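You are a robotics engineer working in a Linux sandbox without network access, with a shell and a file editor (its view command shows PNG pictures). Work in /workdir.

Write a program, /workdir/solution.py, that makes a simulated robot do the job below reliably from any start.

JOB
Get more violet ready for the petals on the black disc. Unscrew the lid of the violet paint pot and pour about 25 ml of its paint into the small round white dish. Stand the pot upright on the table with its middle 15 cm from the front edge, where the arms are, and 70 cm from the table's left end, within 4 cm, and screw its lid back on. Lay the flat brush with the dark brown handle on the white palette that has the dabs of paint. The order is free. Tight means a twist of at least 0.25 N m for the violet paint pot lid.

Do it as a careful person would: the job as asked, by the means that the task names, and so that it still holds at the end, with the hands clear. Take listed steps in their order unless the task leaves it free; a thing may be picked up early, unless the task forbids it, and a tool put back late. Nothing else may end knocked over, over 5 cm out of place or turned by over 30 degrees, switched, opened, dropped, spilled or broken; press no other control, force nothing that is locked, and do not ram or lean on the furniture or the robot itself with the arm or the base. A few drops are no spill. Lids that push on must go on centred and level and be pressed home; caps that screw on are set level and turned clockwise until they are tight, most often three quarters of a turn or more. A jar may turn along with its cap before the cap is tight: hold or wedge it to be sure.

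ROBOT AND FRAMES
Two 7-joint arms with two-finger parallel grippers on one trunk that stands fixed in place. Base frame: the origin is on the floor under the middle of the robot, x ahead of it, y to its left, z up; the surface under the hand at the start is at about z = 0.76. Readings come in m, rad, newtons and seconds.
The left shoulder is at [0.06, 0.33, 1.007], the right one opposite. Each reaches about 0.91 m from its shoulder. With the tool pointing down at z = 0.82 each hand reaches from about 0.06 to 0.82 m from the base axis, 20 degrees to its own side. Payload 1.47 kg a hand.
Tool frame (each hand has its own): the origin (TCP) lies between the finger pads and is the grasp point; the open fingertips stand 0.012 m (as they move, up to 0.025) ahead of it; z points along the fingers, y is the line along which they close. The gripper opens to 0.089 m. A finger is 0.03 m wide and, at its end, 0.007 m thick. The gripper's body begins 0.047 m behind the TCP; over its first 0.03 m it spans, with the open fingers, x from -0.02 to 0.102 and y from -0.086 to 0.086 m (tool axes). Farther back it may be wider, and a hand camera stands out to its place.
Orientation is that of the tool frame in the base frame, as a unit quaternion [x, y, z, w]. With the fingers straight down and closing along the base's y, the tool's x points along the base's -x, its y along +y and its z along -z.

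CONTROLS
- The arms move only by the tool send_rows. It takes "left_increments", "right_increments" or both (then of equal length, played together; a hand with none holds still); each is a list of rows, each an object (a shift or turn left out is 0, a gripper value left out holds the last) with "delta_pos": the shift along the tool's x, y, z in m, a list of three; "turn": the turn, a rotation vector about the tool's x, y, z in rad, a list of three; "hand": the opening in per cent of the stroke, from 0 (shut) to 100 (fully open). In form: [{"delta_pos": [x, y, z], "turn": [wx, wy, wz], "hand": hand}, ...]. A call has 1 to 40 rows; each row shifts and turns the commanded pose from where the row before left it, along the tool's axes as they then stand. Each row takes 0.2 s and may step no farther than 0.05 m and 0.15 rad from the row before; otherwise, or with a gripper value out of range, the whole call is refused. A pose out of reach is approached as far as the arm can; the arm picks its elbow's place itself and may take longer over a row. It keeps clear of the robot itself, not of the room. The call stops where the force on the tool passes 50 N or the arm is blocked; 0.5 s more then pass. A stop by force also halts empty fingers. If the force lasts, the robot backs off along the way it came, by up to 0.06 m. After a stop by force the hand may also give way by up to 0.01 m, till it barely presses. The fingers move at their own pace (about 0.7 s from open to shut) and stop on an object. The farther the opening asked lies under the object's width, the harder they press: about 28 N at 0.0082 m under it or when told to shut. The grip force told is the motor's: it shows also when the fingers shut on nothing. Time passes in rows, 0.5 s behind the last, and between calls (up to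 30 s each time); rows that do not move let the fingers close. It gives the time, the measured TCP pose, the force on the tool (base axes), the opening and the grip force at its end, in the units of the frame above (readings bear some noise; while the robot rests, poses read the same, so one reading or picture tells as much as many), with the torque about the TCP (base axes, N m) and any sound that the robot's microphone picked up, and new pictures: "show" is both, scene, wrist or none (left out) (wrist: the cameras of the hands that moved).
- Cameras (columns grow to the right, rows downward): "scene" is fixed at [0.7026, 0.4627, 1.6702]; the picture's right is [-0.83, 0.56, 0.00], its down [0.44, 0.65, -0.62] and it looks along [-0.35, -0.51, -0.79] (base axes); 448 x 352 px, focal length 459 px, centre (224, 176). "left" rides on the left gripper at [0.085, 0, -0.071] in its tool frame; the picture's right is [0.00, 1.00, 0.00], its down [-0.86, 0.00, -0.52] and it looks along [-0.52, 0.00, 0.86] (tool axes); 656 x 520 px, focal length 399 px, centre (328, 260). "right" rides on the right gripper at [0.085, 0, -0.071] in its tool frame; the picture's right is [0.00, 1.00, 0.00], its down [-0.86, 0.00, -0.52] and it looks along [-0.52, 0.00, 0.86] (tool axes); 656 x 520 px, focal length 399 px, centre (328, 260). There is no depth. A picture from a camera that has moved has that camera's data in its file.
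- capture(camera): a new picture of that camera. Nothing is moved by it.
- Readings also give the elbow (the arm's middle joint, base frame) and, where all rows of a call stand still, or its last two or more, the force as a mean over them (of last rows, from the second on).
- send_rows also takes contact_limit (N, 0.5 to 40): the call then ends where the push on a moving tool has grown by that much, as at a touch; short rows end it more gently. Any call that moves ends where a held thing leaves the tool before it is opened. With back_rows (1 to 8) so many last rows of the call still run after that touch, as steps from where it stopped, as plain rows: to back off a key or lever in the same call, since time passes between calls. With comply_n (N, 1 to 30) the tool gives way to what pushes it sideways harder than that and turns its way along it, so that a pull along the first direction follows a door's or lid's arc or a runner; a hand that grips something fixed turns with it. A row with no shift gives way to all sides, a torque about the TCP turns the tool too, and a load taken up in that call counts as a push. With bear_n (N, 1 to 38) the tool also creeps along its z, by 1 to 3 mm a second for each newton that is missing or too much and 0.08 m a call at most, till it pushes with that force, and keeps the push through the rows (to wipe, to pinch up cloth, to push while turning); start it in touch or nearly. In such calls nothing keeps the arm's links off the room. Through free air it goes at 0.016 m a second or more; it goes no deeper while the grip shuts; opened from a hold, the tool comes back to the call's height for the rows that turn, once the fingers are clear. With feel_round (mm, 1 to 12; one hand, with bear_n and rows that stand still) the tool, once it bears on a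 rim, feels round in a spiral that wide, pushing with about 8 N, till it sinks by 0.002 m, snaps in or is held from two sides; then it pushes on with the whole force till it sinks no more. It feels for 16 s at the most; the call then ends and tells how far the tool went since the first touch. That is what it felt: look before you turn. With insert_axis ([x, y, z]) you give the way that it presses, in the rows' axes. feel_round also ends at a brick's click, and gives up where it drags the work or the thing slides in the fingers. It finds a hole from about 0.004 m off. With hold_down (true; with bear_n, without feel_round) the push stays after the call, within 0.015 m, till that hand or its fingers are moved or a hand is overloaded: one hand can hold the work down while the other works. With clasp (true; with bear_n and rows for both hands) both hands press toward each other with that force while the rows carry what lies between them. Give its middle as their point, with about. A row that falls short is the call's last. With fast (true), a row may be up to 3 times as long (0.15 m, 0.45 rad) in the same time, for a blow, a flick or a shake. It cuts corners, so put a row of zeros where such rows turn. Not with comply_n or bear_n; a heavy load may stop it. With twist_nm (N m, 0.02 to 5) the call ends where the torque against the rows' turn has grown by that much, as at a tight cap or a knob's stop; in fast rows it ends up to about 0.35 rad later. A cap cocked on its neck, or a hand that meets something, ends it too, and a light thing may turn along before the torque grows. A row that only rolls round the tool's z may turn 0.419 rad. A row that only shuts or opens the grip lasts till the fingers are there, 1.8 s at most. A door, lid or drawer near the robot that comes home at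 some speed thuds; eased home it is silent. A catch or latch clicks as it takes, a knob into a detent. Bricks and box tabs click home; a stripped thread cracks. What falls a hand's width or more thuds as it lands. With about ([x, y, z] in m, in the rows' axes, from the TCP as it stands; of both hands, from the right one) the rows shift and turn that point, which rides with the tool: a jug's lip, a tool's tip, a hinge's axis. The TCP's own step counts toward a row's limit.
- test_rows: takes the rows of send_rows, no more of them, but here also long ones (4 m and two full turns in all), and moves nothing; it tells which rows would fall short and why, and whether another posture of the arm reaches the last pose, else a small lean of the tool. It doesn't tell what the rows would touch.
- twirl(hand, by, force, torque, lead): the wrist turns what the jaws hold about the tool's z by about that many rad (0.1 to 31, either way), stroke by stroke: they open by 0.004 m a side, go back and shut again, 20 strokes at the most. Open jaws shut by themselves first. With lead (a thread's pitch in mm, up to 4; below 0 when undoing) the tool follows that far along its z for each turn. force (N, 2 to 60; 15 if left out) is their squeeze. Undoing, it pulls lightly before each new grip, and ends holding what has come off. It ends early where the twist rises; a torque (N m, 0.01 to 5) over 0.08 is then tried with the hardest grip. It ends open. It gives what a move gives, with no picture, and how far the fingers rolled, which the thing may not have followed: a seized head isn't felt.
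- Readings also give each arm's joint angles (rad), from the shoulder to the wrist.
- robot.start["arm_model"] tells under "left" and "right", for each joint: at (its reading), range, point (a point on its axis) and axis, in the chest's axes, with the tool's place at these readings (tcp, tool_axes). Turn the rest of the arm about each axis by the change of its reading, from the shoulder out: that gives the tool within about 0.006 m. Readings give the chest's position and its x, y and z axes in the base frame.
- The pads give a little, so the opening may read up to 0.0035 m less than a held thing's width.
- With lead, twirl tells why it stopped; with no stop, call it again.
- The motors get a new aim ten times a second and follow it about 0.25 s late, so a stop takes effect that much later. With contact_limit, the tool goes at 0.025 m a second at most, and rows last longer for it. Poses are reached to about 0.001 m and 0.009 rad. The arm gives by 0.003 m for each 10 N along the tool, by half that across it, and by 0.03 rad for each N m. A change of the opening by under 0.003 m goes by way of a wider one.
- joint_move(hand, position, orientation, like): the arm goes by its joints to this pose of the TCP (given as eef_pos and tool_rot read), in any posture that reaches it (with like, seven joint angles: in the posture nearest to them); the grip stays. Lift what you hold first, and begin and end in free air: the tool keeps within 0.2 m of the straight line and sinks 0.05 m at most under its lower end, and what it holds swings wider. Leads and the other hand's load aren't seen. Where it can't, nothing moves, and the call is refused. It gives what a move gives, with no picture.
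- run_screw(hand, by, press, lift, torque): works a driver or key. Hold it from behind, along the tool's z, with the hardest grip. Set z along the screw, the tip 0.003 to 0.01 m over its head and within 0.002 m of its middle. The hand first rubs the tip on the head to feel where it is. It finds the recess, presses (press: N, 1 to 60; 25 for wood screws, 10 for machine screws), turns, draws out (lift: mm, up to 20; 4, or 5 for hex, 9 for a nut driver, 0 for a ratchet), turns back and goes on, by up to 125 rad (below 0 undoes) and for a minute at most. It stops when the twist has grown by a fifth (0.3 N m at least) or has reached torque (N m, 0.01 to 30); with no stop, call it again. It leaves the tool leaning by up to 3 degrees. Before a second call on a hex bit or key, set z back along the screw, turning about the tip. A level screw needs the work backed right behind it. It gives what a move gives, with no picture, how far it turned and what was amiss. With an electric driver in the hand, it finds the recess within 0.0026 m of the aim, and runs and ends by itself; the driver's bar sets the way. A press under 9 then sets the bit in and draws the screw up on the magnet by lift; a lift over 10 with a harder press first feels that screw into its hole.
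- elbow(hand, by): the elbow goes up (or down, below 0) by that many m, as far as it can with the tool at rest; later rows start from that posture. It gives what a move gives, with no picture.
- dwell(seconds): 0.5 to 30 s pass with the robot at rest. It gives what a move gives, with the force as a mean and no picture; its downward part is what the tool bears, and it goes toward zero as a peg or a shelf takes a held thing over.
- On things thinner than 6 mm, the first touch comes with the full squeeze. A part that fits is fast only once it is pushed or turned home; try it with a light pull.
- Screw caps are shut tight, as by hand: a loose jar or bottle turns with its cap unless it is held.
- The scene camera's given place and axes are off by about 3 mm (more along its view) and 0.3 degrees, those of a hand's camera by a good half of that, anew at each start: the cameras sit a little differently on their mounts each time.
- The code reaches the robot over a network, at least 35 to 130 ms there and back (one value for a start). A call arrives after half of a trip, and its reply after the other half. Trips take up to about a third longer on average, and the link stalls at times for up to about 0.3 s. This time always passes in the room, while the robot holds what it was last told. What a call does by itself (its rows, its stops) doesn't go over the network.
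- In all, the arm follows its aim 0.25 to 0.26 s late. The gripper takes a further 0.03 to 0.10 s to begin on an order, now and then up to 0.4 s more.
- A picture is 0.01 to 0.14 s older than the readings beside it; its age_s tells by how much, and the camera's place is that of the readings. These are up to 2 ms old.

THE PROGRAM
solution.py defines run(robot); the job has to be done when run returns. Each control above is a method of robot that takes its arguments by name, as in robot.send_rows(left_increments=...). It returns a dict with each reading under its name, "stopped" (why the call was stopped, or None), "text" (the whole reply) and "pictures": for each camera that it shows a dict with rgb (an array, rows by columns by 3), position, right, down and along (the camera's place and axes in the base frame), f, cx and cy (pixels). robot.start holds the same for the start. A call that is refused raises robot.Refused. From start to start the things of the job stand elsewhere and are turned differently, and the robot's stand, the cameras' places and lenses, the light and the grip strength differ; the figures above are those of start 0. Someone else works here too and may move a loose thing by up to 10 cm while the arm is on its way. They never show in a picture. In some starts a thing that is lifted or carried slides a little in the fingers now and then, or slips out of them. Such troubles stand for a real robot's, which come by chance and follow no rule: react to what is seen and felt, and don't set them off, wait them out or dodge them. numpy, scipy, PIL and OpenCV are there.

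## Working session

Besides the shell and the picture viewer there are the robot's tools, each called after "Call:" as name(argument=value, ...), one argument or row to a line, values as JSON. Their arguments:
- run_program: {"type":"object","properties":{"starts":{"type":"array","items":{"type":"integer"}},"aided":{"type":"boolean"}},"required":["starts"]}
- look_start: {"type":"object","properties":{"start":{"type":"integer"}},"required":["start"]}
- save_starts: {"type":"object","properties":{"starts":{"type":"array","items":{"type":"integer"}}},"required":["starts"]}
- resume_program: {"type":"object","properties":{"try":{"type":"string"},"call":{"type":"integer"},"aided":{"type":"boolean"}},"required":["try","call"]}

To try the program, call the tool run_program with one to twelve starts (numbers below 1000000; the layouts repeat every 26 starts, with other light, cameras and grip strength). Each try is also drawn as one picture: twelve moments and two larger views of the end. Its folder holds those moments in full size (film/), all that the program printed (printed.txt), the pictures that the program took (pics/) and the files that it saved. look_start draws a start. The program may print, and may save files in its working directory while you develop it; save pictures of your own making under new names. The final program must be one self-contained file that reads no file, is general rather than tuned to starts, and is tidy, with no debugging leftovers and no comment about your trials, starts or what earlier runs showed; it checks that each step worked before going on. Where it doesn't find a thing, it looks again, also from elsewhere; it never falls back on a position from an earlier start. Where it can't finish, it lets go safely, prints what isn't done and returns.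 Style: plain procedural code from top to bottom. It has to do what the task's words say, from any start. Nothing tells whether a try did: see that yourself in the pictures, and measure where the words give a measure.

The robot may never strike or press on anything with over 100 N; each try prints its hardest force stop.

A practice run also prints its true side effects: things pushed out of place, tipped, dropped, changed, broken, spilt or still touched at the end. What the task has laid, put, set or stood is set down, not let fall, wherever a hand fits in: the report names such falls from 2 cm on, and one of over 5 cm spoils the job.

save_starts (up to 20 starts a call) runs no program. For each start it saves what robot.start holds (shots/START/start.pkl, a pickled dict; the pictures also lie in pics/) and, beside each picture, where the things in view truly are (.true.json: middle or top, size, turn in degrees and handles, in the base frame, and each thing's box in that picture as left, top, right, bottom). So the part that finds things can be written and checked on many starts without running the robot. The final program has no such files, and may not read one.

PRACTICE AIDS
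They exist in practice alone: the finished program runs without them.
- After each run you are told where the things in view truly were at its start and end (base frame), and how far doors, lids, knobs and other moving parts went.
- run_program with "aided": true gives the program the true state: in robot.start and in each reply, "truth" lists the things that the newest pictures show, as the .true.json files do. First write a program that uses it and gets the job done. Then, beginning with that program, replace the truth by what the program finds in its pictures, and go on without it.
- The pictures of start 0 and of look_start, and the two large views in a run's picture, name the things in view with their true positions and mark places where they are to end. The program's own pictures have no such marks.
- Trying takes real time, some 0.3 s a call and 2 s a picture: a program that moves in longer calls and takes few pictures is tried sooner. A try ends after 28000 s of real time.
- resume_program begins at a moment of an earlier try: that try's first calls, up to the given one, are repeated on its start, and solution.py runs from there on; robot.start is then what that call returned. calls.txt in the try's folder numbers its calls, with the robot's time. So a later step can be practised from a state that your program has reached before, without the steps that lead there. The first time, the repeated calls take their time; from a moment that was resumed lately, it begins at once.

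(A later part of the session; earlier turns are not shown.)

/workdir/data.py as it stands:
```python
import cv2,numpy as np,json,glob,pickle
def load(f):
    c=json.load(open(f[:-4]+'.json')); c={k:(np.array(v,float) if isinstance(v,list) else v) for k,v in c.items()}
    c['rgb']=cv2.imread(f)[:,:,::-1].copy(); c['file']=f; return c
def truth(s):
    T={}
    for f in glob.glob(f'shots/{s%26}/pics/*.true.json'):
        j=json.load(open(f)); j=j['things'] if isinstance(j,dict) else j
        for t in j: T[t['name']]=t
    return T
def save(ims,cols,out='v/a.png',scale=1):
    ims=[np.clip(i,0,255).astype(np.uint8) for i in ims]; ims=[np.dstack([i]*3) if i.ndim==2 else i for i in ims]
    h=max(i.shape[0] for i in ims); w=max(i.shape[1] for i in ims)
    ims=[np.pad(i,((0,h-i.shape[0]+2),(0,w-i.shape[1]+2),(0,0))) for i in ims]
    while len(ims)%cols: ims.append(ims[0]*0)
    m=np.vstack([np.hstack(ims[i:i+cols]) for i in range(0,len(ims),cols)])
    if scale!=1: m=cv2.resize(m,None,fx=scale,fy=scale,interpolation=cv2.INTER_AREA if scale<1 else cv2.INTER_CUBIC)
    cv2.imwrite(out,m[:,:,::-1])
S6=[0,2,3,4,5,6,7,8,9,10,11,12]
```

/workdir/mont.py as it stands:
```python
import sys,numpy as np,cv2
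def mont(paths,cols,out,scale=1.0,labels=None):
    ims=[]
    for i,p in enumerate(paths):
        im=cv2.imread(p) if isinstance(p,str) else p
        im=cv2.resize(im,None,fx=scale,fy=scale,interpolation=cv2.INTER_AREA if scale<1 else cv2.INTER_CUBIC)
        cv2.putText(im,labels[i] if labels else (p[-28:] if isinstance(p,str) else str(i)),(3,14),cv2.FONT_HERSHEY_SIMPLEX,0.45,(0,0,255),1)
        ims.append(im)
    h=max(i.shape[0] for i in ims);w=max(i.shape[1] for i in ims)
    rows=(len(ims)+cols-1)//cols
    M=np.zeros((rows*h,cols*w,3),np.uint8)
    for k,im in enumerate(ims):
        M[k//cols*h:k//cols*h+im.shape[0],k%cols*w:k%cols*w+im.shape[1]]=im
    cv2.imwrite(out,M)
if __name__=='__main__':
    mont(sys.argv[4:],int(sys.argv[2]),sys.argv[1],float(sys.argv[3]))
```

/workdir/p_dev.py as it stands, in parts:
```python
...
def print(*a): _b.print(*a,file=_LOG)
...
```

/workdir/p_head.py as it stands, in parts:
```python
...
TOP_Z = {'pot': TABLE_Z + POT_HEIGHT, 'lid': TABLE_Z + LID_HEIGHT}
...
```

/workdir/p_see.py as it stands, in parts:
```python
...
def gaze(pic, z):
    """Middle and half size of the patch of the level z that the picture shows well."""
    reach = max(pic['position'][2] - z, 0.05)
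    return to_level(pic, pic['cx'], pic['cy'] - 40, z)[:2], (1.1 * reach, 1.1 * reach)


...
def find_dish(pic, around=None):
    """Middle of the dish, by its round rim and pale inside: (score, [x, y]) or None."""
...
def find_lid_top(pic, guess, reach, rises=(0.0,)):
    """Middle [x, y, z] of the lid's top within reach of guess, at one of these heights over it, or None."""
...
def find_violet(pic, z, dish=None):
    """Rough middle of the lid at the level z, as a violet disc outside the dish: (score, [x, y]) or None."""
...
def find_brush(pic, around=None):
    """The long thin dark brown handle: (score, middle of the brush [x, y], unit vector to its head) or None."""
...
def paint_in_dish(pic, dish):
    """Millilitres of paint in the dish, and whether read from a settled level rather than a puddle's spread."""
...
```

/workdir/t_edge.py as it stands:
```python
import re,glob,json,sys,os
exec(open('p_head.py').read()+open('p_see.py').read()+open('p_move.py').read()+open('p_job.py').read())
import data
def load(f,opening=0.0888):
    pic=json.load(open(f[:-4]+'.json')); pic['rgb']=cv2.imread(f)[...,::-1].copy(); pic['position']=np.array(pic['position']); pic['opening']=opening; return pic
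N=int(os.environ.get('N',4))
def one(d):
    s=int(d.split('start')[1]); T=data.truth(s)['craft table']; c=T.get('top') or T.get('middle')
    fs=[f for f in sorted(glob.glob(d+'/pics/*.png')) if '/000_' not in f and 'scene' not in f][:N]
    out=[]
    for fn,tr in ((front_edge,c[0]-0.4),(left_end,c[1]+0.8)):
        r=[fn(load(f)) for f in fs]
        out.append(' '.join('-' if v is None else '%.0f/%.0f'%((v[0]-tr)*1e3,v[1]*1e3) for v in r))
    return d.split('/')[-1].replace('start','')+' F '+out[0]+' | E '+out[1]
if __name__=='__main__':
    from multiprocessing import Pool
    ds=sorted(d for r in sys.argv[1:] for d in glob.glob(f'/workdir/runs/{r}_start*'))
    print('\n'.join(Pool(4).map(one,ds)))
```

```bash
cd /workdir; cat > t_check.py <<'EOF'
from t_edge import *
from multiprocessing import Pool
cv2.setNumThreads(1)
def one(d):
    fs=sorted(glob.glob(d+'/pics/*_left.png'))
    ml=[]
    for f in fs:
        pic=load(f)
        if abs(pic['right'][0])>0.95 and pic['along'][1]<-0.0 or (abs(pic['right'][0])>0.95 and pic['position'][2]<1.09):
            k=find_dish(pic,gaze(pic,0.788)[0])
            if k: ml.append(round(float(paint_in_dish(pic,k[1])[0]),1))
    last=load(fs[-1]); g=find_violet(last,TOP_Z['pot'])
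    top=None if g is None else find_lid_top(last,np.r_[g[1],TOP_Z['pot']],0.012,np.arange(-0.006,0.007,0.002))
    return f"{d[-3:]} printed={open(d+'/printed.txt').read()!r} ml {ml} lid top {None if top is None else np.round(top,4)}", fs[-1]
if __name__=='__main__':
    R=Pool(4).map(one,sorted(glob.glob(f'runs/{sys.argv[1]}_start*')))
    print('\n'.join(r[0] for r in R))
    ims=[cv2.resize(cv2.imread(r[1])[120:340,218:438],None,fx=1.4,fy=1.4) for r in R]
    ims=[(255*(i/255.)**0.7).astype(np.uint8) for i in ims]
    cv2.imwrite('v/a.png',np.vstack([np.hstack(ims[i:i+4]) for i in range(0,len(ims),4)]))
EOF
python3 t_check.py 043; for s in 138 147 156; do echo "== $s"; awk '{printf "%s:%s ", $1, substr($4,1,2)}' runs/043_start$s/calls.txt | cut -c1-1200; echo; done; ls runs/043_start138
```

```text
138 printed='' ml [0.0, 17.7, 17.7, 17.7, 17.7, 18.4, 23.1] lid top [0.3427 0.0453 0.8368]
139 printed='' ml [0.0, 12.4, 21.2, 24.1] lid top [0.3398 0.1496 0.8305]
140 printed='' ml [0.0, 13.3, 20.3, 23.7] lid top [0.388  0.0517 0.8331]
141 printed='' ml [0.0, 13.0, 20.4, 23.8] lid top [0.3399 0.0973 0.8325]
142 printed='' ml [0.0, 11.9, 20.7, 24.6] lid top [0.3401 0.0516 0.8346]
143 printed='' ml [0.0, 13.3, 20.1, 24.0] lid top [0.3369 0.0975 0.8353]
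144 printed='' ml [0.0, 13.7, 20.1, 25.1] lid top [0.3897 0.0608 0.835 ]
145 printed='' ml [0.0, 12.8, 20.6, 23.6] lid top [ 0.3412 -0.0374  0.8441]
147 printed='' ml [0.0, 13.2, 20.2, 22.9, 25.2] lid top [0.3353 0.0961 0.8329]
148 printed='' ml [0.0, 13.2, 20.6, 25.0] lid top [0.3864 0.1012 0.8347]
149 printed='' ml [0.0, 13.1, 18.5, 24.8] lid top [0.3449 0.0451 0.8342]
156 printed='' ml [0.0, 13.3, 21.3, 25.0] lid top [0.341  0.154  0.8379]
== 138
1:se 2:ca 3:ca 4:se 5:ca 6:se 7:ca 8:ca 9:se 10:ca 11:se 12:se 13:se 14:se 15:ca 16:se 17:ca 18:se 19:se 20:se 21:se 22:se 23:se 24:se 25:se 26:ca 27:se 28:se 29:se 30:se 31:se 32:se 33:se 34:se 35:ca 36:se 37:se 38:se 39:ca 40:se 41:ca 42:se 43:se 44:ca 45:se 46:ca 47:se 48:se 49:se 50:se 51:se 52:ca 53:tw 54:se 55:se 56:se 57:se 58:se 59:se 60:se 61:se 62:se 63:se 64:ca 65:se 66:se 67:dw 68:se 69:dw 70:se 71:ca 72:dw 73:ca 74:dw 75:ca 76:dw 77:ca 78:dw 79:se 80:se 81:dw 82:se 83:dw 84:se 85:ca 86:se 87:se 88:dw 89:se 90:dw 91:se 92:ca 93:se 94:se 95:se 96:se 97:se 98:ca 99:se 100:ca 101:se 102:se 103:se 104:se 105:se 106:ca 107:se 108:se 109:se 110:se 111:ca 112:se 113:se 114:se 115:se 116:tw 117:se 118:se 119:se 120:ca 121:se 122:se 123:se 124:se 125:se 126:se 127:se 128:se 129:se 130:ca 131:se 132:se 133:se 134:ca 

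== 147
1:se 2:ca 3:ca 4:se 5:ca 6:se 7:ca 8:ca 9:se 10:ca 11:se 12:se 13:se 14:se 15:se 16:se 17:se 18:se 19:ca 20:se 21:se 22:se 23:se 24:se 25:se 26:se 27:se 28:ca 29:se 30:se 31:se 32:ca 33:se 34:ca 35:se 36:se 37:ca 38:se 39:ca 40:se 41:se 42:se 43:se 44:se 45:ca 46:tw 47:se 48:se 49:se 50:se 51:se 52:se 53:se 54:se 55:se 56:se 57:ca 58:se 59:se 60:dw 61:se 62:dw 63:se 64:ca 65:se 66:se 67:dw 68:se 69:dw 70:se 71:ca 72:se 73:se 74:dw 75:se 76:dw 77:se 78:ca 79:se 80:se 81:dw 82:se 83:dw 84:se 85:ca 86:se 87:se 88:se 89:se 90:se 91:ca 92:se 93:ca 94:se 95:se 96:se 97:se 98:se 99:ca 100:se 101:se 102:se 103:tw 104:se 105:se 106:se 107:ca 108:se 109:se 110:se 111:se 112:se 113:se 114:se 115:se 116:se 117:ca 118:se 119:ca 120:se 121:ca 122:se 123:se 124:se 125:se 126:se 127:se 128:se 129:ca 130:se 131:se 132:se 133:ca 

== 156
1:se 2:ca 3:ca 4:se 5:ca 6:se 7:ca 8:ca 9:se 10:ca 11:se 12:se 13:se 14:se 15:se 16:se 17:se 18:se 19:ca 20:se 21:se 22:se 23:se 24:se 25:se 26:se 27:se 28:ca 29:se 30:se 31:se 32:ca 33:se 34:ca 35:se 36:se 37:ca 38:se 39:ca 40:se 41:se 42:se 43:se 44:se 45:ca 46:tw 47:se 48:se 49:se 50:se 51:se 52:se 53:se 54:se 55:se 56:se 57:ca 58:se 59:se 60:dw 61:se 62:dw 63:se 64:ca 65:se 66:se 67:dw 68:se 69:dw 70:se 71:ca 72:se 73:se 74:dw 75:se 76:dw 77:se 78:ca 79:se 80:se 81:se 82:se 83:se 84:ca 85:se 86:ca 87:se 88:se 89:se 90:se 91:se 92:ca 93:se 94:se 95:se 96:se 97:ca 98:se 99:se 100:se 101:se 102:tw 103:se 104:se 105:se 106:ca 107:se 108:se 109:se 110:se 111:se 112:se 113:se 114:se 115:se 116:ca 117:se 118:se 119:se 120:ca 

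calls.txt
film
film.png
pics
printed.txt
solution.py
```

View /workdir/v/a.png

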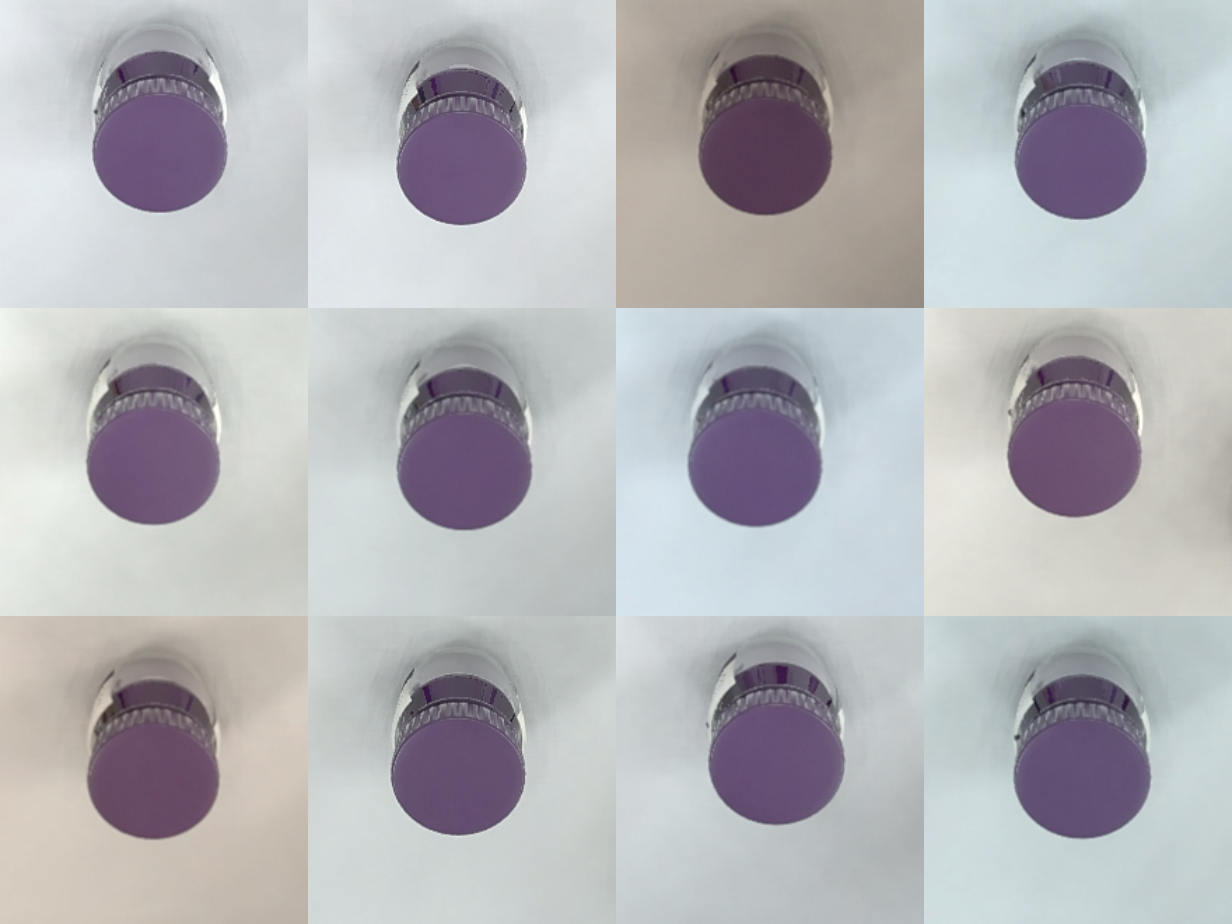

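View /workdir/runs/043_start138/film.png

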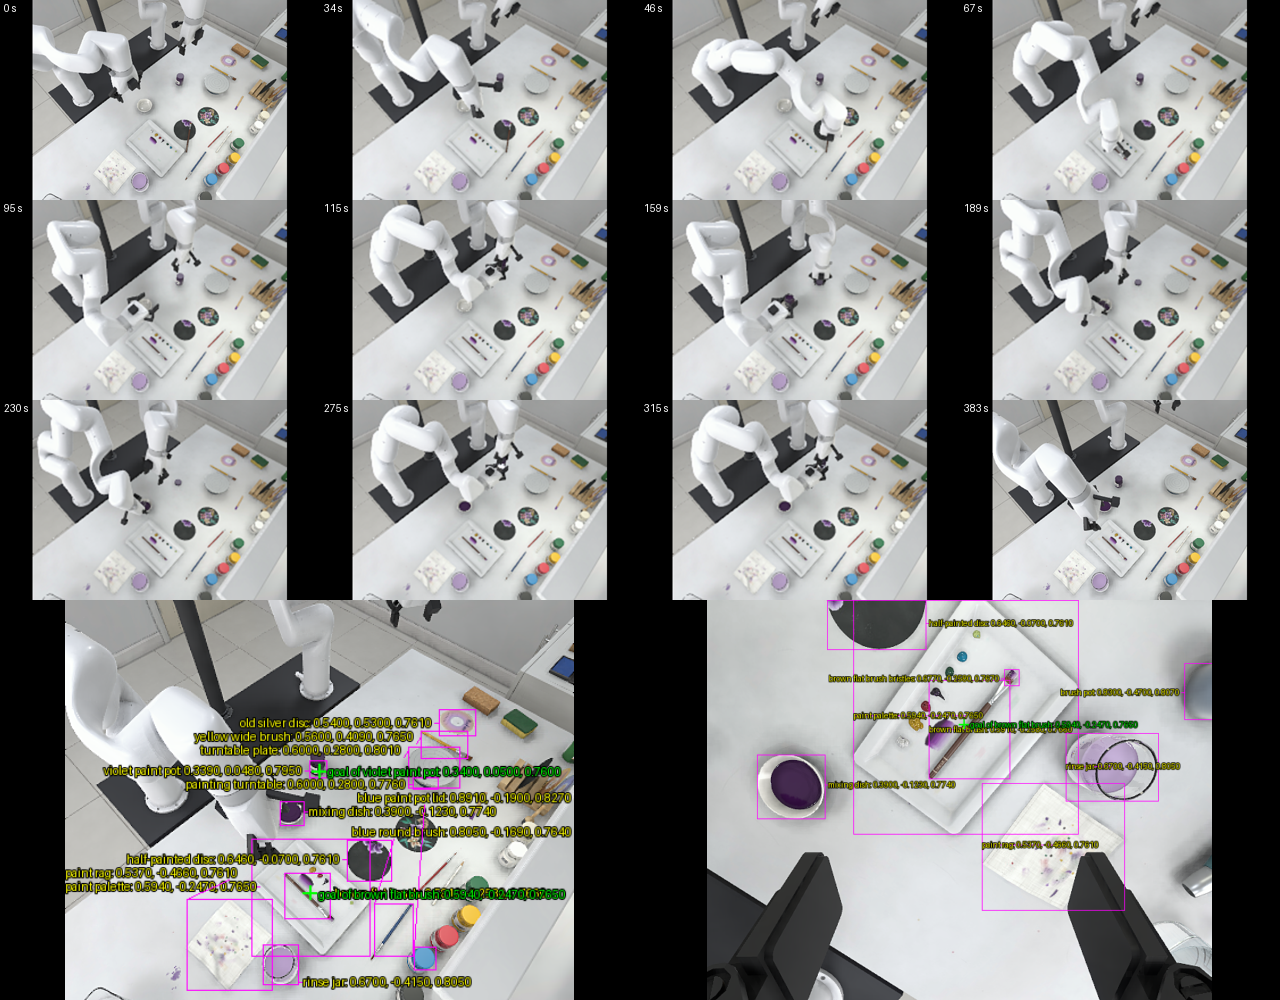

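```bash
cd /workdir && python3 - <<'EOF'
from t_edge import *
f=sorted(glob.glob('runs/043_start145/pics/*_left.png'))[-1]
print('145', find_lid_top(load(f),np.array([0.343,0.048,TOP_Z['pot']]),0.012,np.arange(-0.006,0.007,0.002)))
fs=sorted(glob.glob('runs/043_start147/pics/*_left.png'))[-5:]
for f in fs:
    p=load(f); g=find_violet(p,TOP_Z['pot'],(1,np.array([0.456,0.025]))); print(f[-12:],p['position'],g)
gs=sorted(glob.glob('runs/043_start138/pics/*_right.png'))
gs=[g for g in gs if '/000_' not in g][2:5]
for f in gs: print(f[-13:], load(f)['position'], find_brush(load(f)))
os.system('python3 mont.py v/a.png 4 0.5 '+' '.join(fs+gs))
EOF
sed -n '104,130p' runs/043_start147/calls.txt | awk '{printf "%s:%s ", $1,$2}'
```

```text
145 [0.3442724  0.04889992 0.83310066]
131_left.png [0.505  0.1974 1.0496] None
142_left.png [0.4229 0.0946 0.9941] (0.9400229454040527, array([0.35170734, 0.09781451]))
144_left.png [0.4372 0.0975 0.9939] (0.9132276773452759, array([0.35286074, 0.09734586]))
146_left.png [0.4345 0.0961 0.9436] (0.877872884273529, array([0.35282904, 0.09749991]))
155_left.png [0.4221 0.0957 0.9939] (0.9123988747596741, array([0.34005625, 0.09624665]))
012_right.png [ 0.5482 -0.0404  1.1477] (0.7817991375923157, array([ 0.68561246, -0.08542537]), array([-0.51166633,  0.85918424]))
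018_right.png [ 0.609  -0.141   1.1786] (0.9921367168426514, array([ 0.68799897, -0.09152984]), array([-0.51138895,  0.85934937]))
021_right.png [ 0.6447 -0.0187  0.902 ] (0.9934078454971313, array([ 0.6896236 , -0.09486033]), array([-0.51544838,  0.85692063]))
104:307.6 105:308.6 106:311.6 107:311.7 108:313.8 109:315.3 110:316.5 111:320.1 112:323.1 113:325.4 114:326.5 115:328.1 116:329.3 117:329.4 118:330.6 119:330.8 120:332.7 121:332.8 122:335.7 123:337.4 124:338.8 125:341.1 126:342.1 127:343.7 128:344.8 129:344.9 130:348.2 
```

View /workdir/v/a.png

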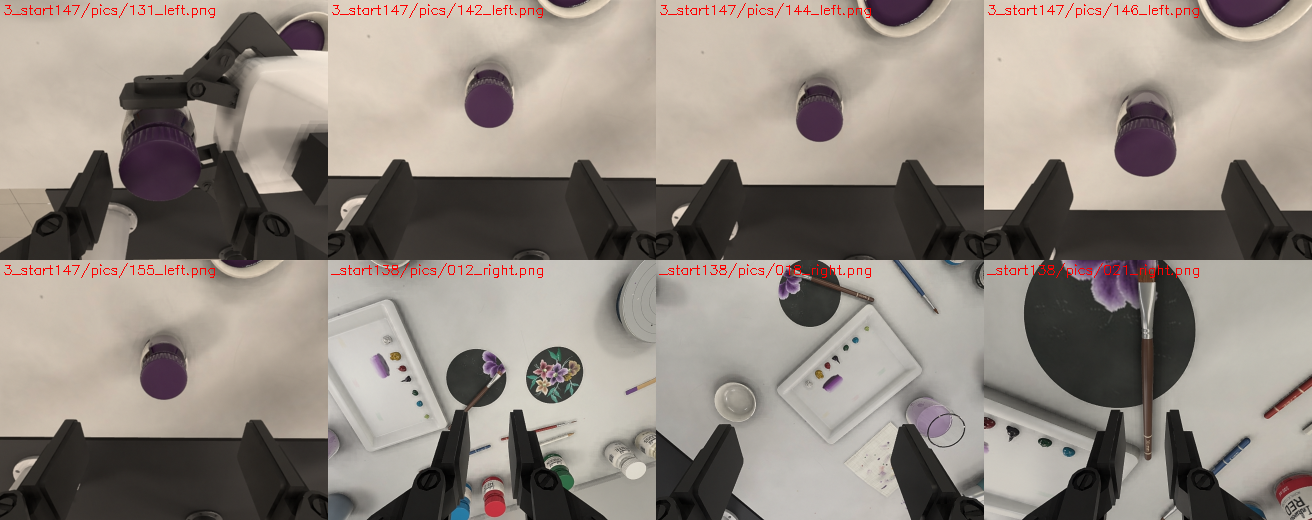

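```bash
cd /workdir && cmp solution.py old/final_043.py
```

```text
(no output)
```

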